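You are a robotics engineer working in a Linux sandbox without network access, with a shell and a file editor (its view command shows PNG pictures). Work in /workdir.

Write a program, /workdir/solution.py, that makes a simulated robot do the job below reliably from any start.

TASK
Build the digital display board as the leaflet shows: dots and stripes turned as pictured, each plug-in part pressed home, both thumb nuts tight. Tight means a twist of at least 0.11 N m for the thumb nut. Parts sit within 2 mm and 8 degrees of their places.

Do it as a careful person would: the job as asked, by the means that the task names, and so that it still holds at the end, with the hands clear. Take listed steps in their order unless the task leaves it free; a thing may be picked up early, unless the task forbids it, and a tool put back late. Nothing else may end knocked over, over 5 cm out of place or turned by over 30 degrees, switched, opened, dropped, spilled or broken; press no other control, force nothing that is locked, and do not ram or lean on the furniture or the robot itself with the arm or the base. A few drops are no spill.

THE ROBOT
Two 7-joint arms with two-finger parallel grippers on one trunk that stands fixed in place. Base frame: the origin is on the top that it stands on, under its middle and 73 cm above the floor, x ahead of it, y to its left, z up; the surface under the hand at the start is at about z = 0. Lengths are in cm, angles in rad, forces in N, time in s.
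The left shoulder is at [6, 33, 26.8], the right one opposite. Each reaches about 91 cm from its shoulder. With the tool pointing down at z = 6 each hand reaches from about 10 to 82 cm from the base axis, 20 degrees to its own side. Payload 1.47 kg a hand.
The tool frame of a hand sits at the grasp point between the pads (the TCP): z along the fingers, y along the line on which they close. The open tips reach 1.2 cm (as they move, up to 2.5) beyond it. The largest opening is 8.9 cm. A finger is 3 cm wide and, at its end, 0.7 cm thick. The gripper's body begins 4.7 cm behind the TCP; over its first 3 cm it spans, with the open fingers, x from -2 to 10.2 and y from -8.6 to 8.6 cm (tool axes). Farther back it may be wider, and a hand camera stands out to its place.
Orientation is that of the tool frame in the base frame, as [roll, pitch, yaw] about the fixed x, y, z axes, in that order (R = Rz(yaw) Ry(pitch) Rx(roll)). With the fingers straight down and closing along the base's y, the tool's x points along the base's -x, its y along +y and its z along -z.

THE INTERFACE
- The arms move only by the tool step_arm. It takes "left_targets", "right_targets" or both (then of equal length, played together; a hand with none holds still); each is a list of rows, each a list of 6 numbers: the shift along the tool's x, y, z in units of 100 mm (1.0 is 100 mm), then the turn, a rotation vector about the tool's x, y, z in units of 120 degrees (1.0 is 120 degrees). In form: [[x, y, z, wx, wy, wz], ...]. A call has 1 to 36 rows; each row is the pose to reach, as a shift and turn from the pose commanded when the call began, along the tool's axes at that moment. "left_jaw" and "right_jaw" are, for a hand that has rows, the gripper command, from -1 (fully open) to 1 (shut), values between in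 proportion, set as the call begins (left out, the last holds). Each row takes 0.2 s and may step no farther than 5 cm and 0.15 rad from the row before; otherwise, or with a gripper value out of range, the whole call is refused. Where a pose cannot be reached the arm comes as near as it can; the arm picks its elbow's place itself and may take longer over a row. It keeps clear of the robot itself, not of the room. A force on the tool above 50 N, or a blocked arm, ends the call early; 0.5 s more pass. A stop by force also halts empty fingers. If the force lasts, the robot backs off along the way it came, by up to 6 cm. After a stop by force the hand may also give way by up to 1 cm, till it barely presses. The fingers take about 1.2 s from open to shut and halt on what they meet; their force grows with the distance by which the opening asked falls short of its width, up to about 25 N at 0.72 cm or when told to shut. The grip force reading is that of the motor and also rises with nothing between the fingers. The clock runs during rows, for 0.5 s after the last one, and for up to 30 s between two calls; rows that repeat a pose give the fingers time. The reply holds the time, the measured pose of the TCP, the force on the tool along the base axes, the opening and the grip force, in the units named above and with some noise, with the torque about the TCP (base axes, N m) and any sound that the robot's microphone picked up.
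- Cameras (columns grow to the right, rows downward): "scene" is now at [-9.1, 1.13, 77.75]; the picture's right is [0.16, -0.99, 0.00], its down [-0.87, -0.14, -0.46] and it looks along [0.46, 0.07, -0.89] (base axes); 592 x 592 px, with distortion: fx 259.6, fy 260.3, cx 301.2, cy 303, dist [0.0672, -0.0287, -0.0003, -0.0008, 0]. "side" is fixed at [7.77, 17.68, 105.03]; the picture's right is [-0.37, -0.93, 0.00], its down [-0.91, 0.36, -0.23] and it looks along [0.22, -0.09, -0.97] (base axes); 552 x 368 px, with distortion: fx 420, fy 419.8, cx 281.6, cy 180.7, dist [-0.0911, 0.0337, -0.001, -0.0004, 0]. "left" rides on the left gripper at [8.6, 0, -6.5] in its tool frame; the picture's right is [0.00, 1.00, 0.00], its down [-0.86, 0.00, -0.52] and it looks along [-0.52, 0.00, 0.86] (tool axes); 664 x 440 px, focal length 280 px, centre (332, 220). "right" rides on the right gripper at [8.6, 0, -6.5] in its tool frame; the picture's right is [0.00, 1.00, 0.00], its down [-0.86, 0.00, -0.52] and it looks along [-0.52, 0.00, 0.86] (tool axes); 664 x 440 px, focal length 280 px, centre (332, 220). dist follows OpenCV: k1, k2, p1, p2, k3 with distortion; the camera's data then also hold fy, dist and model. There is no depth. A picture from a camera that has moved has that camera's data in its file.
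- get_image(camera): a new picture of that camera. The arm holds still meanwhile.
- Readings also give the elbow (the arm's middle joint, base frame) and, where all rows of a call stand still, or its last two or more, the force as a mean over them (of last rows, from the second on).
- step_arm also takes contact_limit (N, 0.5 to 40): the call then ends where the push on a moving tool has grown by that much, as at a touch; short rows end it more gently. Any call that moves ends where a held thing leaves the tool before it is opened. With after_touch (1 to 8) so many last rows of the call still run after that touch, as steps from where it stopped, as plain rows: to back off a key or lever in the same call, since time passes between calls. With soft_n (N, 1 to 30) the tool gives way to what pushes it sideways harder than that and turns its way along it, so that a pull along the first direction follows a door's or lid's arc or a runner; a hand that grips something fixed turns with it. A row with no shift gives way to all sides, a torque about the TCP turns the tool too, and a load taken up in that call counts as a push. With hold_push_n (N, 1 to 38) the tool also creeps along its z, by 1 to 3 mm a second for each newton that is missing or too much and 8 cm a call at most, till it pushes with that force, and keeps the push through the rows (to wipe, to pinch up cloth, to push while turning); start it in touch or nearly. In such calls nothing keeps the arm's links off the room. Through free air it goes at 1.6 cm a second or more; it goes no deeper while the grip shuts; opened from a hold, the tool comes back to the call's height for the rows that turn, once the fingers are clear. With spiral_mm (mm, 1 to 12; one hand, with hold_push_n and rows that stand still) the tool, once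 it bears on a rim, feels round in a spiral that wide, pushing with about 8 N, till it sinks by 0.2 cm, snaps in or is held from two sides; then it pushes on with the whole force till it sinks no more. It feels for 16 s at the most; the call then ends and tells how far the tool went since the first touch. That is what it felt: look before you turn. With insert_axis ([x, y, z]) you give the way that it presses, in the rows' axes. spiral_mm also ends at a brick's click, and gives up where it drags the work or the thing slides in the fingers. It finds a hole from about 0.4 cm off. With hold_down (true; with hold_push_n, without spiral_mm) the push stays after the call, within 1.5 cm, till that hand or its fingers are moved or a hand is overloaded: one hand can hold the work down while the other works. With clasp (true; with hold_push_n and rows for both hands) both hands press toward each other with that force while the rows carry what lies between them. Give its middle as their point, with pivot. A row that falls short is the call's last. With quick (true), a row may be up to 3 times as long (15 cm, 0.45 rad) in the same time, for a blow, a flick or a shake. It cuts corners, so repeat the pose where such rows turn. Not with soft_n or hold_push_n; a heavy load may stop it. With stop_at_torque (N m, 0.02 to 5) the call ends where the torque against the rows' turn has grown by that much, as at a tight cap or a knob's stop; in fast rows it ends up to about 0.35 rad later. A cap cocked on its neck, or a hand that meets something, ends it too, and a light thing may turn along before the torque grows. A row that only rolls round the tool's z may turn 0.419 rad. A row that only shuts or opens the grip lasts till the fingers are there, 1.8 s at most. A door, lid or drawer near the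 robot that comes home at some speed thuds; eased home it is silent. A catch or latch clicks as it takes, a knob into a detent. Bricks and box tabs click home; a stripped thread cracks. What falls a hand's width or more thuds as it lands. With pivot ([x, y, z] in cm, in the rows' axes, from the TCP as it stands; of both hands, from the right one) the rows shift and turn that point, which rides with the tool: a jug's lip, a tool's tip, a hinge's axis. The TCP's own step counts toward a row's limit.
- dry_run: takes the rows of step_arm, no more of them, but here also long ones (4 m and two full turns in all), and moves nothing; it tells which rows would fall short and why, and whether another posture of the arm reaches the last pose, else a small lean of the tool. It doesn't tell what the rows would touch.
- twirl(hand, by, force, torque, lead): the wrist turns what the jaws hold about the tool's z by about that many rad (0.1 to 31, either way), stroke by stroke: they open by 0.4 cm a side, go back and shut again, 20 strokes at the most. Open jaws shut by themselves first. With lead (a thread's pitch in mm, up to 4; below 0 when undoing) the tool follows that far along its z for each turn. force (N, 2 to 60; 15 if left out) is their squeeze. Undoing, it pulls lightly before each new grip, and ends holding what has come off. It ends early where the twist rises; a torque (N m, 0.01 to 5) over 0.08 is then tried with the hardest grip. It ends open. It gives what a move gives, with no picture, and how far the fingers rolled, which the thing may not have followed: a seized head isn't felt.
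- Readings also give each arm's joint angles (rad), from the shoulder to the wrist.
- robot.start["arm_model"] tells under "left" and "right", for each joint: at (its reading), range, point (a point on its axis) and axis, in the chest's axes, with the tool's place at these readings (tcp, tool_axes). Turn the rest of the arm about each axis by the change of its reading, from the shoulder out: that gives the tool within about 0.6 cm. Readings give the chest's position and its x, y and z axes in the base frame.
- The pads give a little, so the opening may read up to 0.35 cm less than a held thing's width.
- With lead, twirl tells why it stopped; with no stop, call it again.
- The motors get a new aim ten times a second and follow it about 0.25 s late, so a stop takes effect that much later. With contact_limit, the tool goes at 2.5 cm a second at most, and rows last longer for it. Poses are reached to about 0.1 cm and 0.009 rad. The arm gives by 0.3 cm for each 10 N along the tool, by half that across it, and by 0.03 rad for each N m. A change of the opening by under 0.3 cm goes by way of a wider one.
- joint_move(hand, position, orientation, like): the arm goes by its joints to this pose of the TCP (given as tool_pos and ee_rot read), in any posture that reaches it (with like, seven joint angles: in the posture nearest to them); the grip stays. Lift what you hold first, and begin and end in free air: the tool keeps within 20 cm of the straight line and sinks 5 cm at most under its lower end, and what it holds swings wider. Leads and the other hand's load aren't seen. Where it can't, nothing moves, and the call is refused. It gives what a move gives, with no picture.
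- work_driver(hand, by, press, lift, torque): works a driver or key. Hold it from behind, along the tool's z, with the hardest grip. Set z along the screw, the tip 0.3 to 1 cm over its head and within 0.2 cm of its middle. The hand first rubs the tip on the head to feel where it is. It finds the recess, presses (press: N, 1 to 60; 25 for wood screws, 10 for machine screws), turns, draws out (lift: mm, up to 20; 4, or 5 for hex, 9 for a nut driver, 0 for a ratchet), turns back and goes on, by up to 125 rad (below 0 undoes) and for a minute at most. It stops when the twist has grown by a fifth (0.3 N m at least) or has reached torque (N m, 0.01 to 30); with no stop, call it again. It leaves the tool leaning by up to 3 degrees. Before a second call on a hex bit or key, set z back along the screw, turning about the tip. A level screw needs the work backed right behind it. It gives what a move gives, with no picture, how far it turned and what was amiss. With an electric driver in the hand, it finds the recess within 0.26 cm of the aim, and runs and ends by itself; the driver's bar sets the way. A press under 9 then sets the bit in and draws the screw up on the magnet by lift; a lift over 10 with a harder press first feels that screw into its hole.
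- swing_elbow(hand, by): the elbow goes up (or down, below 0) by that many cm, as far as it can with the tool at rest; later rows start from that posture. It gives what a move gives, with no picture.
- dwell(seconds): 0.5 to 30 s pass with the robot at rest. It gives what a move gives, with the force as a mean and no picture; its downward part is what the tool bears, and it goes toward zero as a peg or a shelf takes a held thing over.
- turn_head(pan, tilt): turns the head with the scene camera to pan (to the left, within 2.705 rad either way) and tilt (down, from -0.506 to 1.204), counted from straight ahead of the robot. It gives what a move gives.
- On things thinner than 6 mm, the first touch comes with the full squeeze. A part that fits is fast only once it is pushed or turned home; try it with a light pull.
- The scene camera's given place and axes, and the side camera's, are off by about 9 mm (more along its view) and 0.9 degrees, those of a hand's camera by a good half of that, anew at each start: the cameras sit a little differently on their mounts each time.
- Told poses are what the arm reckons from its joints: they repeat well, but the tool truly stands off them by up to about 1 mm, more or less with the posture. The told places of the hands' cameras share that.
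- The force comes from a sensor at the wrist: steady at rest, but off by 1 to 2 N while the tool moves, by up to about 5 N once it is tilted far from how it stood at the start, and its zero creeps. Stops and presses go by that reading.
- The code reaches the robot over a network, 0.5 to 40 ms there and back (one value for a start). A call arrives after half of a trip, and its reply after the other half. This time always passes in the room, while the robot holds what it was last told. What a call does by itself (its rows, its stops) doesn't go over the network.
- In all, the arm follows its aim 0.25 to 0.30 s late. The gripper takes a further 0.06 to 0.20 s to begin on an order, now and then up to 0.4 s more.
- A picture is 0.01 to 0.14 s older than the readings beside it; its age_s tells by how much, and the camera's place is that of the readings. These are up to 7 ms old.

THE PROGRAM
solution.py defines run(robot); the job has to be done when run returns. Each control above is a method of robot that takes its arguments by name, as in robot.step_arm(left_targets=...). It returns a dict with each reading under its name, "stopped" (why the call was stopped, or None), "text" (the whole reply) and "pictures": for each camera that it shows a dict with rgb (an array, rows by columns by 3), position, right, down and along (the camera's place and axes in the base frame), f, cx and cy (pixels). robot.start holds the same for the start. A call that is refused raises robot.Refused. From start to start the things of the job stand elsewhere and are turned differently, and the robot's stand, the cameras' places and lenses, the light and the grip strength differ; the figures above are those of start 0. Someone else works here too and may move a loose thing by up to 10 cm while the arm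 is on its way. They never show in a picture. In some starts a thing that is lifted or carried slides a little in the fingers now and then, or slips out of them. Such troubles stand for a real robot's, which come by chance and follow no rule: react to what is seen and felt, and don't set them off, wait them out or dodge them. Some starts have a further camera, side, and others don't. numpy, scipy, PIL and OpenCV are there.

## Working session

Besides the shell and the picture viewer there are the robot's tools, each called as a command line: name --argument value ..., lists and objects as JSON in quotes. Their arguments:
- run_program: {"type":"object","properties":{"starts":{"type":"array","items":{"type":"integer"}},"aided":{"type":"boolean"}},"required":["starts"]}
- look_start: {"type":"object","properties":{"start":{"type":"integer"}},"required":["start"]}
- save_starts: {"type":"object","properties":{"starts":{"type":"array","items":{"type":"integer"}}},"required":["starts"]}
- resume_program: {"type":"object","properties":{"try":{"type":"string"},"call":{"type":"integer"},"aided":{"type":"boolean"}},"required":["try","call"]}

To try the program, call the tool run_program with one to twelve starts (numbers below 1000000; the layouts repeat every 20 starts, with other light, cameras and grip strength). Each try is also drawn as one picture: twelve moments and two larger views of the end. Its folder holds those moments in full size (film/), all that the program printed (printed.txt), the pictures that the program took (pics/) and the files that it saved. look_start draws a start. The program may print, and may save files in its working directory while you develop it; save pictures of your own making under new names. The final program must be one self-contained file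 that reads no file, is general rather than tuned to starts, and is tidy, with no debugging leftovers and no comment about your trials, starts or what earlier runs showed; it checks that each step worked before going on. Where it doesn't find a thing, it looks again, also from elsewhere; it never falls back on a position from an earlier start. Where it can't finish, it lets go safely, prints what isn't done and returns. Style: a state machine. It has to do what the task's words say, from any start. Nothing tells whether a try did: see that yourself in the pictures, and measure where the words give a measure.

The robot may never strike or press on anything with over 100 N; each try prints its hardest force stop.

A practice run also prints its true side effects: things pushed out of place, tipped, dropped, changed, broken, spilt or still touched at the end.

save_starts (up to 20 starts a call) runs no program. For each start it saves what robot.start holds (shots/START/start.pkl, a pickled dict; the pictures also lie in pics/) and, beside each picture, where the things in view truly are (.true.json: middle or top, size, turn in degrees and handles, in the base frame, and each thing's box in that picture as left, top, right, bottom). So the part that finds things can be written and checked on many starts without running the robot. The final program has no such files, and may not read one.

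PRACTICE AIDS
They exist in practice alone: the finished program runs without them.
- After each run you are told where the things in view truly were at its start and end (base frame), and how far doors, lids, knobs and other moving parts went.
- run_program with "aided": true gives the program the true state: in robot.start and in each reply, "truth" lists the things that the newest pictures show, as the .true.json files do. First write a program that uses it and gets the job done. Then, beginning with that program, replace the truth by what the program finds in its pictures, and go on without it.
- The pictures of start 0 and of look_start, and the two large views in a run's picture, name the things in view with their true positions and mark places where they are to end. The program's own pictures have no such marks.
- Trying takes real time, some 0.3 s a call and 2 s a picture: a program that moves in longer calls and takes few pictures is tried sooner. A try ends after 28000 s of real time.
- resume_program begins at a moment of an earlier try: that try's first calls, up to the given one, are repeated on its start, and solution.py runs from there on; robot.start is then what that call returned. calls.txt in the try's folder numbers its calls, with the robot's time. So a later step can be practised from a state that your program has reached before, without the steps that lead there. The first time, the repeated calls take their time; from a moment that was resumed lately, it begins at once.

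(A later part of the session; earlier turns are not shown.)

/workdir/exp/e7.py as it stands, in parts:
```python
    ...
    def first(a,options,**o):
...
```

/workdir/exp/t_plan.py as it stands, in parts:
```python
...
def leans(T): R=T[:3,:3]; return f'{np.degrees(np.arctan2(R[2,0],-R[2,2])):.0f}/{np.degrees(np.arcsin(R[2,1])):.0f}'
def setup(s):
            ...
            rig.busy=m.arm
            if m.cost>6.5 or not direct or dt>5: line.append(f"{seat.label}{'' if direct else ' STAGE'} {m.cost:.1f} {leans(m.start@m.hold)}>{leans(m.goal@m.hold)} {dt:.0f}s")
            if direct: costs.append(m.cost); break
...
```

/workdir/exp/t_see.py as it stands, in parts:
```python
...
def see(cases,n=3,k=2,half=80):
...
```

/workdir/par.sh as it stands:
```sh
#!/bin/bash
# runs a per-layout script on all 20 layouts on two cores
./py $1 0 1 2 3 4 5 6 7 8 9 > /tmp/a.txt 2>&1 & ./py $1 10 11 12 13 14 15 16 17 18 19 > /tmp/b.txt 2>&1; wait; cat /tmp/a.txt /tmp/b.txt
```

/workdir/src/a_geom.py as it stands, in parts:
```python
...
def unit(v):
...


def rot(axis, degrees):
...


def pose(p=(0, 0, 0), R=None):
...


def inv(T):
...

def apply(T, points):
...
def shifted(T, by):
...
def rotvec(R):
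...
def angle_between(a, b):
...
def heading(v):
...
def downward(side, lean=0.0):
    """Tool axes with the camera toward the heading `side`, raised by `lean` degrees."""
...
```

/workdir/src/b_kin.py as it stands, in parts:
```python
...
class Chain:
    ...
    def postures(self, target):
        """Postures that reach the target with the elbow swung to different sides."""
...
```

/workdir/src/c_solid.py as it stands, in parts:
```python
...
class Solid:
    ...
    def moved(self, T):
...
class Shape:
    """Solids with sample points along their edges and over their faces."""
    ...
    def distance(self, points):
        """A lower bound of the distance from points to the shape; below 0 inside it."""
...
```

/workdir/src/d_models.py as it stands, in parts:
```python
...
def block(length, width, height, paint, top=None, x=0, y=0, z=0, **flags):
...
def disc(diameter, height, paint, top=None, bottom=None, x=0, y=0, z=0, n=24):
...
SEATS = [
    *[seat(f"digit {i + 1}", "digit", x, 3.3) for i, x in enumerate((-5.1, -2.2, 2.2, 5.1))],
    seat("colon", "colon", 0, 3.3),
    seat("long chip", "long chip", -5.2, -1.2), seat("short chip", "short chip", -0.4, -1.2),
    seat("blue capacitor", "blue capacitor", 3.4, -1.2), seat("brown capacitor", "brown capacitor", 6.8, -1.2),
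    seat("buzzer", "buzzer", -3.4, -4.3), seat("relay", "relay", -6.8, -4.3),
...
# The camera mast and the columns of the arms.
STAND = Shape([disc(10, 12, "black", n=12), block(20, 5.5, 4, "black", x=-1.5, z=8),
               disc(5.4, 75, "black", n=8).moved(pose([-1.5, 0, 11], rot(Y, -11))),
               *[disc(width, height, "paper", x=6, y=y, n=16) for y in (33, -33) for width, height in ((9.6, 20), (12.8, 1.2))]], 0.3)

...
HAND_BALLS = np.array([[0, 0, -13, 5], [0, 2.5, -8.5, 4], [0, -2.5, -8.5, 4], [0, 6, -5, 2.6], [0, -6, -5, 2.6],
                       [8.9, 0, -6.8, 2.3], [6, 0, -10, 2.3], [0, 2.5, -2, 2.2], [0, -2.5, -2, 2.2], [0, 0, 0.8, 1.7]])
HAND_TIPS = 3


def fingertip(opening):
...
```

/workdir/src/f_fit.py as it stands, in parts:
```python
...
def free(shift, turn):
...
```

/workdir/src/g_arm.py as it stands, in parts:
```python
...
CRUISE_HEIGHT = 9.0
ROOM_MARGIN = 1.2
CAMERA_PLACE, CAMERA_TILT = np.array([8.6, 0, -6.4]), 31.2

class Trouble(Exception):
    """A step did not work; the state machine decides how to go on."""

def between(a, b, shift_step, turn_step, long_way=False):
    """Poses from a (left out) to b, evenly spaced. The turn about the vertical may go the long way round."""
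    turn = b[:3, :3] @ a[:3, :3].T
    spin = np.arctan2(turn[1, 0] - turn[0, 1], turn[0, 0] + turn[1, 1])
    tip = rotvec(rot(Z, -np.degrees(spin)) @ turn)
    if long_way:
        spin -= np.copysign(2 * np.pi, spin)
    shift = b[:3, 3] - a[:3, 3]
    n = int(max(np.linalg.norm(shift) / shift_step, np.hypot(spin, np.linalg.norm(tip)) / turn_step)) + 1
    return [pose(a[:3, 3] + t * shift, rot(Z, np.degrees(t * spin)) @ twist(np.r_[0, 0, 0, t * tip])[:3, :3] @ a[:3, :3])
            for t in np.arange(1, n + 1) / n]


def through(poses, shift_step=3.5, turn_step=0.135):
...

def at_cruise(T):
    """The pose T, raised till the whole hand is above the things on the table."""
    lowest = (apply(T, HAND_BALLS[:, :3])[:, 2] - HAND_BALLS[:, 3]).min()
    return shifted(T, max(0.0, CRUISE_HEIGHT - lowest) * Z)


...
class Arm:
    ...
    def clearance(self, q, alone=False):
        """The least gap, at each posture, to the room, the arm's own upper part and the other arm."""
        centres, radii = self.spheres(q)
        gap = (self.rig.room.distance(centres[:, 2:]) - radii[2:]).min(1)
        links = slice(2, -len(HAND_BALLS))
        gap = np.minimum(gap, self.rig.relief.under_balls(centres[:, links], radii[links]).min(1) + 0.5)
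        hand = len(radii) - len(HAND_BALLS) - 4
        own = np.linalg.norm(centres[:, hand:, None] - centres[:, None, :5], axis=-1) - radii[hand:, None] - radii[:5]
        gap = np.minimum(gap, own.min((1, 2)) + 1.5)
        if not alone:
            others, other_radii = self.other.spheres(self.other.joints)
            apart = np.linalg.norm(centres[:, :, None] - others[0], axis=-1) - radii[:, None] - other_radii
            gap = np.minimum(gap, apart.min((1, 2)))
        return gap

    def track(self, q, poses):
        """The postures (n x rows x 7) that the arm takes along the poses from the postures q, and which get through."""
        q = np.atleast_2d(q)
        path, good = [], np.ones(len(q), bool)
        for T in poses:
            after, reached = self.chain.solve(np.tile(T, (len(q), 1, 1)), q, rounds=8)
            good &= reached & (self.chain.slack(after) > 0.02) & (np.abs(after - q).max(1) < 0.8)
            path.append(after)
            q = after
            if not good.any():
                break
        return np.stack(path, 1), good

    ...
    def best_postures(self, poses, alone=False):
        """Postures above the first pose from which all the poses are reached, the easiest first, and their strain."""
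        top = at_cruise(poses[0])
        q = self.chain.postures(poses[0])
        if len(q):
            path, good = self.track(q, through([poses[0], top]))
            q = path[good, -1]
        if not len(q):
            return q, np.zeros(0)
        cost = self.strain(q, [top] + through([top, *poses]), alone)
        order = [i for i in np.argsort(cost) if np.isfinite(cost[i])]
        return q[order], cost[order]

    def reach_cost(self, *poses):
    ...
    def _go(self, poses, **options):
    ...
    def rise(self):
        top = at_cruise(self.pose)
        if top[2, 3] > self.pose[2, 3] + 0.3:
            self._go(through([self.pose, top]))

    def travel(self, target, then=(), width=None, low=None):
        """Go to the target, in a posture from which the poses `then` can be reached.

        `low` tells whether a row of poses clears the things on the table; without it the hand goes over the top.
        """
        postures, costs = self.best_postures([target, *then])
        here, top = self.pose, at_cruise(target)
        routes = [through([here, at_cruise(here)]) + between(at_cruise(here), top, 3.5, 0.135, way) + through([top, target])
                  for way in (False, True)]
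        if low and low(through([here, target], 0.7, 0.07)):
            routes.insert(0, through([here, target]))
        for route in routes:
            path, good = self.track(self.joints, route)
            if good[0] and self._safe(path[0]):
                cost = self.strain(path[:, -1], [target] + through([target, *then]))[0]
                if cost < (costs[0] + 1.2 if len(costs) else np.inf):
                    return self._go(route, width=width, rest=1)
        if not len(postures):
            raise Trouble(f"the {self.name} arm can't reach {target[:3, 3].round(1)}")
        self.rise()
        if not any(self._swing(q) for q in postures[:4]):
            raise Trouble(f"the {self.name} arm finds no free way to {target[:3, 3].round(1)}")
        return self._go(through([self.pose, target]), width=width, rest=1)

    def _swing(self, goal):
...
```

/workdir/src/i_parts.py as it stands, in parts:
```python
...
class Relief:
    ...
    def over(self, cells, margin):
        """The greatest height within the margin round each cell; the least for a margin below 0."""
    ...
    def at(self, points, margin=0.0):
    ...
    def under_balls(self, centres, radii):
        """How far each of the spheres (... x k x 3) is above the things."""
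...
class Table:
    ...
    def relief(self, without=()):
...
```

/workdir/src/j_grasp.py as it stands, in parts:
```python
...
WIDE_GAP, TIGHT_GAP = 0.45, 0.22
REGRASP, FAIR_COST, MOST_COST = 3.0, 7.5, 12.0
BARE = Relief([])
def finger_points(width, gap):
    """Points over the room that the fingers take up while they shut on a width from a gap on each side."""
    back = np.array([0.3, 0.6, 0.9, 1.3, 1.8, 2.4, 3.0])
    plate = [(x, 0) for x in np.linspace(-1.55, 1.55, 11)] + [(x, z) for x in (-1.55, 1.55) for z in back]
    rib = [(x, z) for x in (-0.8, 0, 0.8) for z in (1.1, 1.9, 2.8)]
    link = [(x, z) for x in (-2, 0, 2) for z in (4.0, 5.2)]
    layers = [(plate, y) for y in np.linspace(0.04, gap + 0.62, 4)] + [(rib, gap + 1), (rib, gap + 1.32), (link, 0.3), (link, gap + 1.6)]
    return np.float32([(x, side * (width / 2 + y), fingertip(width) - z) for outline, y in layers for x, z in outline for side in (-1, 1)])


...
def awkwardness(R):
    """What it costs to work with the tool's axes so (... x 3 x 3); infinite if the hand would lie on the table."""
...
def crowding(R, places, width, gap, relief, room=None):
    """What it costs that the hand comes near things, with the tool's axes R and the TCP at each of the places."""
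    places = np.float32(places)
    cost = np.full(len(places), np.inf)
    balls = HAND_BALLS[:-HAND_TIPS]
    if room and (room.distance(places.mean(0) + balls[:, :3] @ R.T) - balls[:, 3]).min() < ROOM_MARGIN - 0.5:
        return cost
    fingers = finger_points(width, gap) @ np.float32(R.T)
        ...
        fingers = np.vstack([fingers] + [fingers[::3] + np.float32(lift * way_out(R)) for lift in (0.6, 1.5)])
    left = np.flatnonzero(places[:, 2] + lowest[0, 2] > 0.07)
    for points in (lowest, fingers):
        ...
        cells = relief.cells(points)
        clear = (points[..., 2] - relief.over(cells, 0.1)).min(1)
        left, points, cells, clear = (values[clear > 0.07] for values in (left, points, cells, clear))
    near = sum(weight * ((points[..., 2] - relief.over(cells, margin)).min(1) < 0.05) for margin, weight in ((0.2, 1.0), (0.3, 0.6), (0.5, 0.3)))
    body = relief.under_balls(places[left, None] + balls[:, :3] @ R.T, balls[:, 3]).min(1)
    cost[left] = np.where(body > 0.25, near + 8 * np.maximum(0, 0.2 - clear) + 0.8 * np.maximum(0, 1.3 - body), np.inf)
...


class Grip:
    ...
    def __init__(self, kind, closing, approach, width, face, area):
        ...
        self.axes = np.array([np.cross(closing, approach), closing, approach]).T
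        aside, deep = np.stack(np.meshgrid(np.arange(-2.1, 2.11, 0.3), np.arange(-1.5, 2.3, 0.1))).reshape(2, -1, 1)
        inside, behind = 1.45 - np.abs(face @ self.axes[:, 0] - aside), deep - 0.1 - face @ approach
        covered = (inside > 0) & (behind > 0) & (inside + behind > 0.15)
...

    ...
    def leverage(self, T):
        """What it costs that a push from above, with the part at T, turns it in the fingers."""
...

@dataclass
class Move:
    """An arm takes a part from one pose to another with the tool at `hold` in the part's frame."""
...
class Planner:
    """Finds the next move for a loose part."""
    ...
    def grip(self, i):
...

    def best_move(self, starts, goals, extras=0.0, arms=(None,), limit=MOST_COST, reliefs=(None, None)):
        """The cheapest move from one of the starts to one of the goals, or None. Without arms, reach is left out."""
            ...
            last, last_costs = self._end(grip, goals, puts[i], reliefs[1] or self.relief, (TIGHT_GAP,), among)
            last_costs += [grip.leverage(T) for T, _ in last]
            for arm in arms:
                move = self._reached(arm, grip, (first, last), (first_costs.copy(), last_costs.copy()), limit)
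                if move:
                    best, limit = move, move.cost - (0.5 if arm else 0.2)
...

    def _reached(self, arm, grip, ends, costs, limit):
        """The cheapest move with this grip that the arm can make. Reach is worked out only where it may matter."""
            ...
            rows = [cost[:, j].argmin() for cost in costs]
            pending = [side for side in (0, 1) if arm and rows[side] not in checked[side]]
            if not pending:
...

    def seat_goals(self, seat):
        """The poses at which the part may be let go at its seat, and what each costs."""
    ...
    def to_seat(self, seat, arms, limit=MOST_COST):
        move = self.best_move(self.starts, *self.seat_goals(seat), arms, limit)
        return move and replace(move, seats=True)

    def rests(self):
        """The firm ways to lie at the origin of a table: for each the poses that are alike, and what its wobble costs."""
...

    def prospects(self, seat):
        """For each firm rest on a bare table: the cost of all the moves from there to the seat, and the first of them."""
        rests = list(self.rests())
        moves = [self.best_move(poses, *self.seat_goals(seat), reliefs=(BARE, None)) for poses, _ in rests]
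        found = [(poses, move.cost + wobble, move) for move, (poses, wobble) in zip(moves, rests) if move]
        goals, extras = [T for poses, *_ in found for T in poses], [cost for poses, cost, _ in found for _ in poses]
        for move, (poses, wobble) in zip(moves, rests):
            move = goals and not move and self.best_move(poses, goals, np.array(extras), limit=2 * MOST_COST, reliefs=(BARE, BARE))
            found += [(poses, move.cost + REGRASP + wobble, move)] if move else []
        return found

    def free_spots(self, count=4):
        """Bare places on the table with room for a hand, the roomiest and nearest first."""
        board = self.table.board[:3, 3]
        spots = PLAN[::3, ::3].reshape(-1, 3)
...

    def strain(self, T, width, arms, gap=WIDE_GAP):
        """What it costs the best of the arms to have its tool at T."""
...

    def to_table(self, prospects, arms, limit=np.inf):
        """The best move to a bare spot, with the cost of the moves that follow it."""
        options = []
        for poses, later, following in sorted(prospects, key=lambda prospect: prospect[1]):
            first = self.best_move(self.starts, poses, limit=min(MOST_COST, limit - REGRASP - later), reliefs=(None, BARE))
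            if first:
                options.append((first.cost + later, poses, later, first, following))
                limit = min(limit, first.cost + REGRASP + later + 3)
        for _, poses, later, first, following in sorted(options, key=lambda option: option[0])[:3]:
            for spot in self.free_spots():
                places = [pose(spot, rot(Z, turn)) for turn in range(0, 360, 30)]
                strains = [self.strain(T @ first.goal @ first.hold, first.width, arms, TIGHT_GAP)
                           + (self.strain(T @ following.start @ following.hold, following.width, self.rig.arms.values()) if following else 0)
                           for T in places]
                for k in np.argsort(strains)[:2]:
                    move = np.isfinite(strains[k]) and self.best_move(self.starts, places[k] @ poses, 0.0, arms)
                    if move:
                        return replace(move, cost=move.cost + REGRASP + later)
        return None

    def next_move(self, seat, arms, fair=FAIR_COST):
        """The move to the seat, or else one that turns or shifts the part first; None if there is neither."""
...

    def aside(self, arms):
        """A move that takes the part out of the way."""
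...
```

View /workdir/v/m.png

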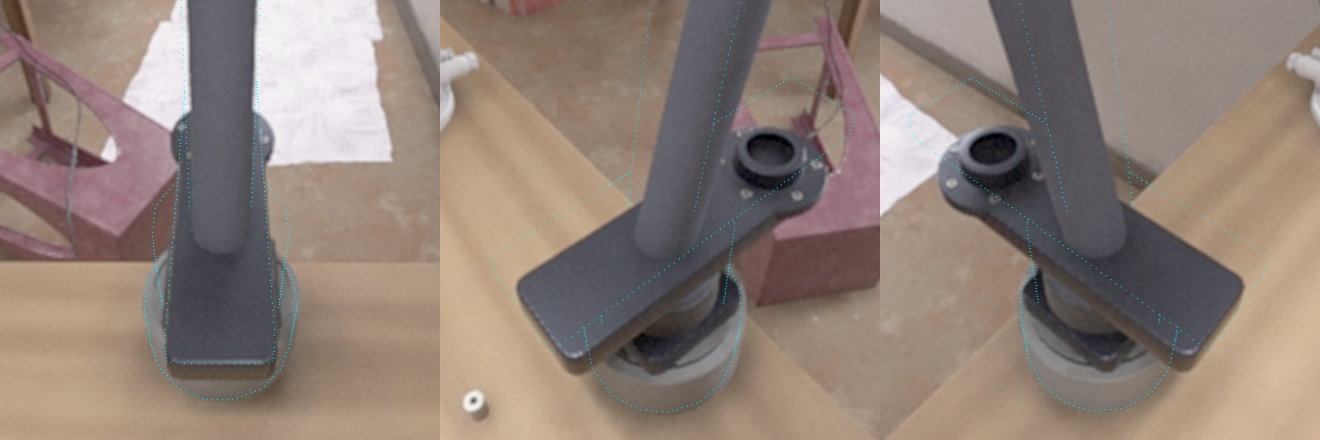

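```bash
cd /workdir && python3 - <<'E'
s=open('/workdir/src/d_models.py').read()
a=s[s.index('STAND = Shape('):s.index('               *[disc(width, height, "paper"')]
s=s.replace(a,'''STAND = Shape([disc(9.9, 5.5, "black", n=16), disc(7, 9, "black", n=12), block(20, 5.3, 2.6, "black", x=-2.7, z=8.1),
               disc(4, 75, "black", n=8).moved(pose([-0.5, 0, 10], rot(Y, -9))),
''')
open('/workdir/src/d_models.py','w').write(s)
E
sed -i 's/if m.cost>6.5 or not direct or dt>5/if m.cost>(8 if direct else 14) or dt>8/' exp/t_plan.py; ./par.sh exp/t_plan.py
```

```text
0 16s FAIL brown capacitor [24.  9.  0.] 5s
1 22s FAIL colon [23. 11.  0.] 2s | long chip STAGE 24.1 0/0>0/0 1s | long chip STAGE 16.3 -22/0>68/0 1s
2 35s blue capacitor STAGE 16.6 1/-15>-0/15 4s | brown capacitor STAGE 16.6 11/-0>15/-0 6s | FAIL relay [14. 19.  1.] 3s | FAIL red cap [10. -3.  0.] 11s
3 14s brown capacitor 8.4 60/-0>-30/0 0s
4 21s FAIL colon [34. 33.  0.] 5s
5 14s FAIL brown capacitor [45. 43.  0.] 6s
6 14s FAIL brown capacitor [26. 27.  0.] 6s
7 31s FAIL buzzer [ 21. -20.   1.] 3s
8 18s FAIL short chip [44. 18.  0.] 0s
9 15s FAIL brown capacitor [38. -3.  0.] 5s
10 19s blue capacitor 9.3 59/0>-30/0 2s | left spacer 3.0 -22/0>-22/0 8s
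11 9s FAIL short chip [43. 25.  0.] 0s
12 25s FAIL colon [23. 14.  2.] 5s | FAIL brown capacitor [26. 34.  0.] 5s | fuse 8.7 46/-0>45/-0 2s
13 26s 
14 16s 
15 18s 
16 35s FAIL short chip [ 6. -6.  1.] 6s | brown capacitor STAGE 16.5 -15/-0>-15/0 6s
17 11s 
18 24s blue capacitor STAGE 14.6 0/15>0/-15 5s
19 17s blue capacitor 9.1 -30/0>60/0 2s | FAIL brown capacitor [ 41. -12.   0.] 6s
```

```bash
cd /workdir && cat > exp/t_why.py <<'E'
from t_plan import *
def upto(s,label):
    rig,tb=setup(s)
    for seat in SEATS:
        part=[p for p in tb.loose if p.kind is seat.kind][0]
        if seat.label==label: rig.relief=tb.relief(); return rig,tb,seat,part
        tb.loose.remove(part); tb.seated[seat]=seat.place
def d(m): return m and f'{m.cost:.1f} {leans(m.start@m.hold)}>{leans(m.goal@m.hold)} w{m.width:.1f}'
if __name__=='__main__':
  for a in sys.argv[1:]:
    s,label=a.split(':'); rig,tb,seat,part=upto(int(s),label); P=Planner(rig,tb,part); arms=list(rig.arms.values())
    print(a,part.middle,'tilt',round(angle_between(part.pose[:3,2],Z)),'roll',round(heading(part.pose[2,:2])),'direct',d(P.to_seat(seat,[None],30)),d(P.to_seat(seat,arms,30)),'aside',d(P.aside(arms)))
    pr=P.prospects(seat)
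    for poses,c,m in pr[:: max(1,len(pr)//6)]: print('   ',round(angle_between(poses[0][:3,2],Z)),round(heading(poses[0][2,:2])),f'{c:.1f}',d(m),'first',d(P.best_move(P.starts,poses,limit=30,reliefs=(None,BARE))))
    print('   n',len(pr),[round(heading(p[0][0][2,:2])) for p in pr])
E
./py exp/t_why.py "0:brown capacitor" "1:colon" "8:short chip" "2:relay" "4:colon" "2:red cap" "16:short chip"
```

```text
0:brown capacitor [23.965  9.347  0.497] tilt 94 roll 118 direct None None aside 5.1 4/0>-0/-0 w1.0
    90 58 5.5 5.0 68/0>-22/0 w1.0 first None
    90 28 5.1 4.6 68/-0>-22/0 w1.0 first None
    90 -2 5.1 4.6 68/-0>-22/0 w1.0 first None
    90 -32 6.9 6.4 68/0>-22/0 w1.0 first None
    90 -62 6.6 6.1 67/-0>-22/0 w1.0 first None
    90 -107 6.9 6.4 68/-0>-22/0 w1.0 first None
    90 103 9.4 8.9 60/-0>-30/0 w1.0 first None
   n 13 [58, 43, 28, 13, -2, -17, -32, -47, -62, -92, -107, -122, 103]
1:colon [23.305 10.558  0.425] tilt 180 roll 0 direct None None aside 6.3 0/-0>0/-0 w1.0
    0 0 6.0 4.7 45/0>45/0 w3.4 first None
    90 90 12.7 8.5 68/0>-22/0 w1.0 first 4.4 -22/-0>68/0 w1.0
    90 0 16.6 13.3 68/-0>-22/0 w3.4 first None
   n 3 [0, 90, 0]
8:short chip [44.273 18.468  0.225] tilt 180 roll -180 direct None None aside 6.7 -0/-0>0/0 w1.0
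    0 0 3.0 2.4 0/0>0/0 w1.0 first None
    90 0 14.3 10.0 -22/0>68/0 w1.0 first None
    90 180 14.3 10.0 -22/0>68/0 w1.0 first None
   n 3 [0, 0, 180]
2:relay [14.096 19.192  0.75 ] tilt 90 roll 90 direct 10.6 -22/0>68/0 w1.9 None aside 4.0 0/-0>0/-0 w1.9
    90 90 9.7 9.4 -30/0>60/0 w1.9 first 0.2 0/0>0/0 w1.9
    90 0 3.4 3.0 67/-0>-22/0 w1.5 first None
    0 0 1.0 0.3 0/0>0/0 w1.9 first 3.9 -22/0>68/0 w1.9
    180 0 9.9 6.6 68/0>-22/-0 w1.5 first 6.5 -23/-0>68/-0 w1.9
   n 4 [90, 0, 0, 0]
4:colon [34.315 32.72   0.5  ] tilt 90 roll 0 direct None None aside 5.3 0/0>0/0 w3.4
    0 0 5.6 4.3 38/0>38/0 w3.4 first 7.3 67/-0>-22/0 w3.4
    90 90 12.3 8.1 68/0>-22/0 w1.0 first None
    90 0 16.2 12.9 68/-0>-22/0 w3.4 first 1.6 0/0>0/0 w3.4
   n 3 [0, 90, 0]
2:red cap [ 9.564 -3.463  0.46 ] tilt 0 roll 0 direct 3.1 -15/0>-15/0 w1.3 None aside None
    0 0 2.6 2.4 0/0>0/0 w1.3 first 2.8 -15/0>-15/0 w1.3
   n 1 [0]
16:short chip [ 6.064 -5.939  0.775] tilt 0 roll 0 direct None None aside None
    0 0 3.0 2.4 0/0>0/0 w1.0 first 2.8 45/0>45/0 w2.0
    90 0 14.3 10.0 -22/0>68/0 w1.0 first 5.9 60/0>-30/0 w1.0
    90 180 14.3 10.0 -22/0>68/0 w1.0 first None
   n 3 [0, 0, 180]
```

```bash
cd /workdir && cat > /tmp/r.py <<'E'
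from t_why import *
rig,tb,seat,part=upto(8,'short chip'); P=Planner(rig,tb,part)
R=list(P.rests()); print([(round(angle_between(p[0][:3,2],Z)),round(heading(p[0][2,:2]))) for p,w in R])
for p,w in R:
    print([d(P.best_move(p,q,limit=30,reliefs=(BARE,BARE))) for q,w in R])
side=[p for p,w in R if abs(abs(heading(p[0][2,:2]))-90)<1][0]; up=[p for p,w in R if p[0][2,2]>.99][0]
picks,puts=(awkwardness(np.array(poses)[None,:,:3,:3]@P.axes[:,None]) for poses in (side,up))
b=picks.min(1)+puts.min(1)
for i in np.argsort(b)[:4]:
    g=P.grip(i); print(i,b[i],g.width,len(g.places),g.costs.min() if len(g.places) else None)
    if len(g.places):
        for T in (side[0],up[0]):
            c=crowding(T[:3,:3]@g.axes,apply(T,g.places),g.width,WIDE_GAP,BARE); print('  ',leans(pose(R=T[:3,:3]@g.axes)),np.isfinite(c).sum(),(c+g.costs).min())
E
./py /tmp/r.py
```

```text
[(90, 90), (0, 0), (90, 0), (90, 180), (90, -90), (180, 0)]
['1.7 0/0>0/0 w2.0', None, None, None, None, None]
[None, '0.8 0/0>0/0 w1.0', '4.2 68/0>-22/0 w1.0', '4.2 68/0>-22/0 w1.0', None, None]
[None, '7.0 -22/0>68/0 w1.0', '1.1 0/0>0/0 w1.0', None, None, None]
[None, '7.0 -22/0>68/0 w1.0', None, '1.1 0/0>0/0 w1.0', None, None]
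[None, None, None, None, '1.7 0/0>0/0 w2.0', None]
[None, None, None, None, None, '2.5 0/0>0/0 w1.0']
45 1.5759137617065553 2.0 127 1.1259115216911066
   68/0 13 2.7196291741973533
   -22/0 25 1.5400578138534557
105 1.5759137617065553 2.0 146 1.1259115216911062
   -22/0 15 2.3994743367901785
   68/0 23 1.537901094985651
104 1.6309688981385129 2.0 147 1.1259115216911062
   -30/0 13 2.507950054671031
   60/0 22 1.6642283355601872
44 1.630968898138513 2.0 127 1.1259115216911066
   60/0 10 2.6741721990984955
   -30/0 20 1.6658293502592971
```

```bash
cd /workdir && cat > /tmp/r.py <<'E'
from t_why import *
rig,tb,seat,part=upto(1,'colon'); P=Planner(rig,tb,part)
for poses,c,m in P.prospects(seat):
    if m.width<2:
        F=apply(inv(tb.board)@m.goal@m.hold,finger_points(m.width,TIGHT_GAP)); print(F[np.argsort(F[:,2])[:10]], P.relief.at(apply(tb.board,F[np.argsort(F[:,2])[:10]]),0.1))
print([s.label for s in tb.seated])
rig,tb,seat,part=upto(2,'red cap'); a=rig.arms['right']
for p in ((9.6,-3.5,2.7),(6,-6,3)):
 for lean in (-30,-15,0,20,45):
  row=[]
  for side in range(0,360,30):
    T=pose(p,downward(side,lean)); q=a.chain.postures(T)
    hb=rig.room.distance(apply(T,HAND_BALLS[:,:3]))-HAND_BALLS[:,3]
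    c=a.reach_cost(T)
    row.append(f"{hb.min():4.1f}/{a.clearance(q,True).max() if len(q) else -9:4.1f}{'*' if np.isfinite(c) else ' '}")
  print(lean,' '.join(row))
E
./py /tmp/r.py
```

```text
[[ -4.122 -28.75    0.197]
 [ -4.122 -27.137   0.197]
 [ -4.122 -26.603   0.197]
 [ -4.122 -29.283   0.197]
 [ -4.122 -29.017   0.197]
 [ -4.122 -26.87    0.197]
 [ -4.122 -28.483   0.197]
 [ -4.122 -27.403   0.197]
 [ -3.835 -26.603   0.316]
 [ -3.835 -29.283   0.316]] [0. 0. 0. 0. 0. 0. 0. 0. 0. 0.]
['digit 1', 'digit 2', 'digit 3', 'digit 4']
-30  1.5/ 1.5  -1.1/-1.1  -1.7/-1.7  -4.2/-4.2  -4.6/-4.6  -4.1/-4.1  -4.6/-4.6  -3.2/-3.2  -1.9/-1.9  -0.5/-0.5   1.5/ 1.5   1.1/ 1.1 
-15  0.5/ 0.5  -2.0/-2.0  -2.8/-2.8  -3.8/-3.8  -3.8/-3.8  -3.9/-3.9  -3.8/-3.8  -3.8/-3.8  -2.5/-2.5  -1.0/-0.9  -0.4/-0.4   0.1/ 0.1 
0 -1.7/-1.7  -3.0/-2.9  -3.5/-3.5  -3.2/-3.1  -1.9/-1.9  -3.5/-3.5  -1.8/-1.8  -3.0/-2.9  -3.5/-3.5  -3.2/-3.1  -1.9/-1.9  -1.0/-1.0 
20 -4.0/-4.0  -3.9/-3.9  -1.9/-1.9  -0.7/-0.7  -0.9/-0.9  -0.9/-0.9  -0.9/-0.9  -1.8/-1.8  -2.4/-2.4  -4.0/-4.0  -4.0/-4.0  -3.0/-3.0 
45 -4.6/-4.6  -2.4/-2.4  -1.9/-1.9   0.4/ 0.4   0.8/ 0.8   0.8/ 0.8   0.8/ 0.8  -0.2/-0.2  -0.9/-0.9  -4.1/-4.1  -4.6/-4.6  -4.6/-4.6 
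-30 -1.4/-1.4  -2.9/-2.9  -4.3/-4.3  -4.3/-4.3  -4.3/-4.3  -4.3/-5.0  -3.2/-3.1  -3.8/-3.8  -0.8/-0.8   0.8/ 0.8   1.2/ 1.2  -0.4/-0.4 
-15 -3.1/-3.1  -3.5/-3.5  -3.6/-3.6  -2.8/-2.8  -3.5/-3.5  -3.5/-3.5  -3.2/-3.1  -3.6/-3.6  -1.9/-1.9  -0.2/-0.2   0.0/ 0.0  -1.7/-1.7 
0 -3.1/-3.1  -3.0/-3.0  -3.0/-3.0  -2.0/-2.0  -3.2/-3.2  -3.2/-3.2  -3.1/-3.1  -3.0/-3.0  -3.0/-3.0  -0.7/-0.6  -1.9/-1.9  -2.8/-2.8 
20 -3.1/-3.1  -3.8/-3.8  -1.5/-1.5  -0.6/-0.6  -0.6/-0.6  -1.4/-1.4  -2.4/-2.4  -3.7/-3.7  -3.8/-3.8  -3.6/-3.6  -3.7/-3.7  -3.7/-4.3 
45 -3.9/-3.9  -3.4/-3.4  -1.4/-1.4   1.1/-9.0   1.1/ 1.1   1.1/ 1.1  -0.4/-0.4  -1.4/-1.4  -4.5/-4.5  -4.9/-4.9  -4.9/-4.9  -5.1/-5.1 
```

```bash
cd /workdir && python3 - <<'E'
s=open('src/g_arm.py').read()
s=s.replace('''def at_cruise(T):
    """The pose T, raised till the whole hand is above the things on the table."""
    lowest = (apply(T, HAND_BALLS[:, :3])[:, 2] - HAND_BALLS[:, 3]).min()
    return shifted(T, max(0.0, CRUISE_HEIGHT - lowest) * Z)
''','''def hand_gap(room, poses):
    """The least gap between the room and the hand at any of the poses."""
    poses = np.reshape(poses, (-1, 4, 4))
    return (room.distance(HAND_BALLS[:, :3] @ poses[:, :3, :3].transpose(0, 2, 1) + poses[:, None, :3, 3]) - HAND_BALLS[:, 3]).min()


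def way_up(room, T):
    """Poses from T to one where the whole hand is above the things on the table; near the mast they also lead away from it."""
    rise = max(0.0, CRUISE_HEIGHT - (apply(T, HAND_BALLS[:, :3])[:, 2] - HAND_BALLS[:, 3]).min())
    for away in (0, 3, 6, 9):
        way = [T, shifted(T, min(rise, 2.5) * Z), shifted(T, rise * Z + away * unit(T[:3, 3] * [1, 1, 0]))]
        if T[0, 3] > 22 or hand_gap(room, through(way, 1.0)) > min(2 * HAND_MARGIN, hand_gap(room, way[:2]) - 0.1):
            return way if away else way[::2]
    return way
''')
s=s.replace("ROOM_MARGIN = 1.2\n","ROOM_MARGIN, HAND_MARGIN = 1.2, 0.5\n")
s=s.replace('''        gap = (self.rig.room.distance(centres[:, 2:]) - radii[2:]).min(1)
        links = slice(2, -len(HAND_BALLS))
''','''        gaps = self.rig.room.distance(centres) - radii
        links = slice(2, -len(HAND_BALLS))
        gap = np.minimum(gaps[:, links].min(1), gaps[:, links.stop:].min(1) + ROOM_MARGIN - HAND_MARGIN)
''')
s=s.replace('''        top = at_cruise(poses[0])
        q = self.chain.postures(poses[0])
        if len(q):
            path, good = self.track(q, through([poses[0], top]))
            q = path[good, -1]
        if not len(q):
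            return q, np.zeros(0)
        cost = self.strain(q, [top] + through([top, *poses]), alone)
''','''        way = way_up(self.rig.room, poses[0])
        q = self.chain.postures(poses[0]) if hand_gap(self.rig.room, poses) > HAND_MARGIN else np.zeros((0, 7))
        if len(q):
            path, good = self.track(q, through(way))
            q = path[good, -1]
        if not len(q):
            return q, np.zeros(0)
        cost = self.strain(q, way[-1:] + through([*way[::-1], *poses[1:]]), alone)
''')
s=s.replace('''        top = at_cruise(self.pose)
        if top[2, 3] > self.pose[2, 3] + 0.3:
            self._go(through([self.pose, top]))
''','''        way = way_up(self.rig.room, self.pose)
        if way[-1][2, 3] > self.pose[2, 3] + 0.3:
            self._go(through(way))
''')
a=s[s.index("    def travel(self"):s.index("        for route in routes:")]
s=s.replace(a,'''    def travel(self, target, then=(), width=None):
        """Go to the target, in a posture from which the poses `then` can be reached; over the top unless the straight way is free."""
        postures, costs = self.best_postures([target, *then])
        up, down = way_up(self.rig.room, self.pose), way_up(self.rig.room, target)[::-1]
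        routes = [through(up) + between(up[-1], down[0], 3.5, 0.135, way) + through(down) for way in (False, True)]
        if not self.held and min(self.headroom(T) for T in through([self.pose, target], 1.5, 0.1)) > 0.8:
            routes.insert(0, through([self.pose, target]))
''')
s=s.replace('''        return self._go(through([self.pose, target]), width=width, rest=1)
''','''        return self._go(through([self.pose, *down]), width=width, rest=1)

    def travel_to_any(self, ways, width=None):
        """Go to the first pose of the handiest of the ways, each a list of poses, and give that way."""
        turns = [np.linalg.norm(rotvec((inv(self.aim) @ way[0])[:3, :3])) for way in ways]
        costs = np.array([self.reach_cost(*way) for way in ways]) + turns
        for i in np.argsort(costs)[:min(4, np.isfinite(costs).sum())]:
            try:
                self.travel(ways[i][0], ways[i][1:], width)
                return ways[i]
            except NoWay:
                pass
        raise NoWay(f"the {self.name} arm reaches none of the places that it should go to")
''')
s=s.replace('''raise Trouble(f"the {self.name} arm can't reach''','''raise NoWay(f"the {self.name} arm can't reach''').replace('''raise Trouble(f"the {self.name} arm finds no free way''','''raise NoWay(f"the {self.name} arm finds no free way''')
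s=s.replace('''def between(''','''class NoWay(Trouble):
    """An arm can't get to where it should be."""


def between(''')
s=s.replace('''    def track(self, q, poses):''','''    def headroom(self, T):
        """How far the open hand at T is above the things on the table, known or not."""
        balls = np.vstack([HAND_BALLS, OPEN_TIPS])
        centres = apply(T, balls[:, :3])
        return min(self.rig.relief.under_balls(centres, balls[:, 3]).min(), (centres[:, 2] - balls[:, 3]).min() - 2.2)

    def track(self, q, poses):''')
open('src/g_arm.py','w').write(s)

s=open('src/d_models.py').read()
s=s.replace("HAND_TIPS = 3\n","HAND_TIPS = 3\nOPEN_TIPS = np.array([[0, y, -0.3, 1.8] for y in (-4.9, -3, 3, 4.9)])\n")
a='''seat("blue capacitor", "blue capacitor", 3.4, -1.2), seat("brown capacitor", "brown capacitor", 6.8, -1.2),'''
assert a in s
s=s.replace(a,'''seat("brown capacitor", "brown capacitor", 6.8, -1.2), seat("blue capacitor", "blue capacitor", 3.4, -1.2),''')
open('src/d_models.py','w').write(s)

s=open('src/j_grasp.py').read()
s=s.replace("plate = [(x, 0) for x in np.linspace(-1.55, 1.55, 11)] + [(x, z) for x in (-1.55, 1.55) for z in back]","plate = [(x, 0) for x in np.linspace(-1.4, 1.4, 11)] + [(x, z) for x in (-1.58, 1.58) for z in back]")
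s=s.replace("back = np.array([0.3, 0.6,","back = np.array([0.2, 0.55,")
s=s.replace("    if room and (room.distance(places.mean(0) + balls[:, :3] @ R.T) - balls[:, 3]).min() < ROOM_MARGIN - 0.5:\n","    if room and hand_gap(room, pose(places.mean(0), R)) < 0:\n")
s=s.replace("left = np.flatnonzero(places[:, 2] + lowest[0, 2] > 0.07)","left = np.flatnonzero(places[:, 2] + lowest[0, 2] > 0)")
s=s.replace('''        clear = (points[..., 2] - relief.over(cells, 0.1)).min(1)
        left, points, cells, clear = (values[clear > 0.07] for values in (left, points, cells, clear))
    near = sum(weight * ((points[..., 2] - relief.over(cells, margin)).min(1) < 0.05) for margin, weight in ((0.2, 1.0), (0.3, 0.6), (0.5, 0.3)))
''','''        tops = relief.over(cells, 0.1)
        clear = (points[..., 2] - tops).min(1)
        free_of = (points[..., 2] - tops - 0.07 * (tops > 0)).min(1) > 0
        left, points, cells, clear = (values[free_of] for values in (left, points, cells, clear))
    near = sum(weight * ((points[..., 2] - relief.over(cells, margin)).min(1) < 0) for margin, weight in ((0.2, 1.0), (0.3, 0.6), (0.5, 0.3)))
''')
s=s.replace("inside, behind = 1.45 - np.abs(face @ self.axes[:, 0] - aside), deep - 0.1 - face @ approach","inside, behind = 1.48 - np.abs(face @ self.axes[:, 0] - aside), deep - 0.07 - face @ approach")
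s=s.replace("np.arange(-2.1, 2.11, 0.3), np.arange(-1.5, 2.3, 0.1)","np.arange(-2.2, 2.21, 0.2), np.arange(-1.5, 2.3, 0.1)")
s=s.replace('''            last_costs += [grip.leverage(T) for T, _ in last]
            for arm in arms:
                move = self._reached(arm, grip, (first, last), (first_costs.copy(), last_costs.copy()), limit)
''','''            last_costs += [grip.leverage(T) * (1 if pushed else 0.1) for T, _ in last]
            for arm in arms:
                move = self._reached(arm, grip, (first, last), (first_costs.copy(), last_costs.copy()), reliefs, limit)
''')
s=s.replace("limit=MOST_COST, reliefs=(None, None)):","limit=MOST_COST, reliefs=(None, None), pushed=False):")
s=s.replace("def _reached(self, arm, grip, ends, costs, limit):","def _reached(self, arm, grip, ends, costs, reliefs, limit):")
s=s.replace("if arm and rows[side] not in checked[side]]","if arm and reliefs[side] is not BARE and rows[side] not in checked[side]]")
s=s.replace("move = self.best_move(self.starts, *self.seat_goals(seat), arms, limit)","move = self.best_move(self.starts, *self.seat_goals(seat), arms, limit, pushed=True)")
a=s[s.index("    def prospects(self"):s.index("    def free_spots(")]
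s=s.replace(a,'''    def prospects(self, seat):
        """For each firm rest on a bare table: the cost of all the moves from there to the seat, and the first of them."""
        rests = list(self.rests())
        moves = [self.best_move(poses, *self.seat_goals(seat), reliefs=(BARE, None), pushed=True) for poses, _ in rests]
        found = [(poses, move.cost + wobble, move) for move, (poses, wobble) in zip(moves, rests) if move]
        if not found or self.kind.round and self.kind.pins and self.kind.spins == 1:
            return found
        goals, extras = (np.concatenate(values) for values in zip(*[released(poses, cost) for poses, cost, _ in found]))
        for direct, (poses, wobble) in zip(moves, rests):
            move = self.best_move(poses, goals, extras, limit=direct.cost - REGRASP if direct else 2 * MOST_COST, reliefs=(BARE, BARE))
            found += [(poses, move.cost + REGRASP + wobble, move)] if move else []
        return found

''')
s=s.replace("first = self.best_move(self.starts, poses, limit=min(MOST_COST, limit - REGRASP - later), reliefs=(None, BARE))","first = self.best_move(self.starts, *released(poses), arms, min(MOST_COST, limit - REGRASP - later), (None, BARE))")
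s=s.replace("self.strain(T @ first.goal @ first.hold, first.width, arms, TIGHT_GAP)","self.strain(T @ first.goal @ first.hold, first.width, [first.arm], TIGHT_GAP)")
s=s.replace('''                for k in np.argsort(strains)[:2]:
                    move = np.isfinite(strains[k]) and self.best_move(self.starts, places[k] @ poses, 0.0, arms)
                    if move:
                        return replace(move, cost=move.cost + REGRASP + later)
''','''                if np.isfinite(min(strains)):
                    return replace(first, cost=first.cost + REGRASP + later, goal=places[np.argmin(strains)] @ first.goal)
''')
s=s.replace("for _, poses, later, first, following in sorted","for _, later, first, following in sorted").replace("options.append((first.cost + later, poses, later, first, following))","options.append((first.cost + later, later, first, following))")
s=s.replace('''@dataclass
class Move:''','''def released(poses, cost=0.0):
    """Where a part may be let go so as to end at the poses, and what each of these costs."""
    drops = (0.03, 0.3, 0.6)
    return np.array([shifted(T, drop * Z) for drop in drops for T in poses]), cost + np.repeat([0, 0.9, 1.45], len(poses))


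@dataclass
class Move:''')
open('src/j_grasp.py','w').write(s)
E
./par.sh exp/t_plan.py
```

```text
0 12s blue capacitor 8.5 -38/0>53/0 2s
1 19s colon STAGE 18.7 -22/-0>68/0 2s
2 15s brown capacitor 9.8 56/-0>-37/0 2s | blue capacitor STAGE 14.6 1/-15>-0/15 4s
3 8s 
4 15s colon STAGE 15.5 -22/0>68/0 2s
5 11s 
6 11s brown capacitor STAGE 14.4 1/15>0/-15 3s
7 22s buzzer STAGE 16.8 60/-0>-30/-0 4s
8 13s short chip STAGE 21.7 60/0>-30/-0 1s
9 11s blue capacitor 8.3 -30/-0>60/0 2s
10 18s left spacer 2.7 30/0>30/0 8s
11 8s FAIL short chip [43. 25.  0.] 0s
12 18s FAIL colon [23. 14.  2.] 3s | brown capacitor STAGE 15.9 1/-0>0/30 3s | blue capacitor 8.7 60/0>-30/0 2s
13 22s 
14 12s 
15 12s 
16 18s 
17 10s 
18 15s 
19 13s FAIL brown capacitor [ 41. -12.   0.] 3s
```

```bash
cd /workdir && sed -i 's/d(P.best_move(P.starts,poses,limit=30,reliefs=(None,BARE)))/d(P.best_move(P.starts,*released(poses),limit=30,reliefs=(None,BARE))),d(P.best_move(P.starts,*released(poses),arms,limit=30,reliefs=(None,BARE)))/' exp/t_why.py; ./py exp/t_why.py "11:short chip" "12:colon" "19:brown capacitor" "1:colon" "8:short chip"
```

```text
11:short chip [43.329 24.585  0.225] tilt 180 roll -180 direct None None aside 6.4 -0/0>-0/-0 w2.0
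    0 0 3.0 2.4 0/0>0/0 w1.0 first None None
    90 90 12.2 8.5 68/0>-22/0 w2.0 first None None
    90 0 11.5 7.2 -22/0>68/0 w1.0 first None None
    90 180 11.5 7.2 -22/0>68/0 w1.0 first None None
    90 -90 12.3 8.6 68/-0>-22/0 w2.0 first None None
   n 5 [0, 90, 0, 180, -90]
12:colon [22.7   14.023  1.5  ] tilt 90 roll 0 direct None None aside 6.6 15/-0>15/-0 w3.4
    0 0 5.4 4.1 45/0>45/0 w3.4 first 5.3 67/-0>-22/0 w3.4 8.0 -22/0>68/0 w3.4
    90 90 11.7 7.5 -22/0>68/0 w1.0 first None None
    90 0 14.0 10.6 68/-0>-22/0 w3.4 first 2.6 22/-0>22/-0 w3.4 3.3 15/-0>15/-0 w3.4
   n 3 [0, 90, 0]
19:brown capacitor [ 40.504 -12.206   0.497] tilt 90 roll 23 direct None None aside None
    90 68 7.3 6.8 68/-0>-22/0 w1.0 first None None
    90 23 4.7 4.2 68/-0>-22/0 w1.0 first None None
    90 -22 5.1 4.6 68/0>-22/0 w1.0 first None None
    90 -67 6.7 6.2 68/-0>-22/0 w1.0 first None None
    90 -112 6.0 5.5 68/-0>-22/0 w1.0 first None None
    90 -157 6.6 6.1 68/0>-22/0 w1.0 first None None
    90 158 6.6 6.1 68/0>-22/0 w1.0 first None None
   n 20 [68, 53, 38, 23, 8, -7, -22, -37, -52, -67, -82, -97, -112, -127, -142, -157, -172, 173, 158, 98]
1:colon [23.305 10.558  0.425] tilt 180 roll 0 direct None None aside 5.7 0/0>0/-0 w1.0
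    0 0 5.8 4.5 22/0>22/0 w3.4 first None None
    90 90 12.2 8.0 -22/0>68/0 w1.0 first 3.5 -22/-0>68/0 w1.0 3.9 -22/-0>68/0 w1.0
    90 0 14.4 11.1 68/-0>-22/0 w3.4 first 9.1 68/0>-22/-0 w3.4 10.0 68/0>-22/-0 w3.4
   n 3 [0, 90, 0]
8:short chip [44.273 18.468  0.225] tilt 180 roll -180 direct None None aside 6.5 -0/-0>0/0 w1.0
    0 0 3.0 2.4 0/0>0/0 w1.0 first None None
    90 90 12.2 8.5 68/0>-22/0 w2.0 first None None
    90 0 11.5 7.2 -22/0>68/0 w1.0 first 7.2 60/0>-30/-0 w1.0 7.6 60/0>-30/-0 w1.0
    90 180 11.5 7.2 -22/0>68/0 w1.0 first 8.3 52/-0>-38/-0 w1.0 9.7 52/-0>-38/-0 w1.0
    90 -90 12.3 8.6 68/-0>-22/0 w2.0 first None None
   n 5 [0, 90, 0, 180, -90]
```

```bash
cd /workdir && python3 - <<'E'
s=open('src/j_grasp.py').read()
a=s[s.index("    def prospects(self"):s.index("    def free_spots(")]
s=s.replace(a,'''    def prospects(self, seat):
        """For each firm rest on a bare table: the cost of all the moves from there to the seat, and the first of them."""
        rests = list(self.rests())
        moves = [self.best_move(poses, *self.seat_goals(seat), reliefs=(BARE, None), pushed=True) for poses, _ in rests]
        costs = [move.cost + wobble if move else np.inf for move, (_, wobble) in zip(moves, rests)]
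        for _ in range(2 * (len(rests) < 20 and any(moves))):
            goals, extras = (np.concatenate(values) for values in zip(*[released(poses, cost) for (poses, _), cost in zip(rests, costs)]))
            for i, (poses, wobble) in enumerate(rests):
                move = self.best_move(poses, goals, extras, limit=min(costs[i] - REGRASP - wobble - 0.1, 3 * MOST_COST), reliefs=(BARE, BARE))
                if move:
                    moves[i], costs[i] = move, move.cost + REGRASP + wobble
        return [(poses, cost, move) for (poses, _), cost, move in zip(rests, costs, moves) if move]

''')
a=s[s.index("    def to_table(self"):s.index("    def next_move(")]
s=s.replace(a,'''    def to_table(self, prospects, arms, limit=np.inf):
        """The best move to a bare spot, with the cost of the moves that follow it."""
        best = None
        for poses, later, following in sorted(prospects, key=lambda prospect: prospect[1]):
            first = self.best_move(self.starts, *released(poses), arms, min(MOST_COST, limit - REGRASP - later), (None, BARE))
            for spot in self.free_spots() if first else ():
                places = [pose(spot, rot(Z, turn)) for turn in range(0, 360, 30)]
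                strains = [self.strain(T @ first.goal @ first.hold, first.width, [first.arm], TIGHT_GAP)
                           + (self.strain(T @ following.start @ following.hold, following.width, self.rig.arms.values()) if following else 0)
                           for T in places]
                if np.isfinite(min(strains)):
                    best = replace(first, cost=first.cost + REGRASP + later, goal=places[np.argmin(strains)] @ first.goal)
                    limit = best.cost - 0.5
                    break
        return best

''')
open('src/j_grasp.py','w').write(s)
E
./py exp/t_plan.py 1 8 11 12; cat > /tmp/r.py <<'E'
from t_see import *
see([(19,(40.5,-12.2)),(11,(43.3,24.6)),(17,(0,0))][:2],2)
E
./py /tmp/r.py
```

```text
1 18s colon STAGE 18.7 -22/-0>68/0 2s
8 13s short chip STAGE 21.7 60/0>-30/-0 1s
11 13s short chip STAGE 27.2 -0/0>-0/-0 2s | short chip STAGE 21.3 68/-0>-22/-0 1s
12 22s colon STAGE 19.8 15/0>15/0 4s | colon STAGE 14.6 67/-0>-22/0 2s | brown capacitor STAGE 15.9 1/-0>0/30 3s | blue capacitor 8.7 60/0>-30/0 2s
19 [ 40.504 -12.206   0.497] brown capacitor False [ 0.391 -0.004  0.92 ] [-0.012 -1.     0.001]
11 [43.329 24.585  0.225] short chip False [ 0.171 -0.985 -0.   ] [-0.  0. -1.]
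```

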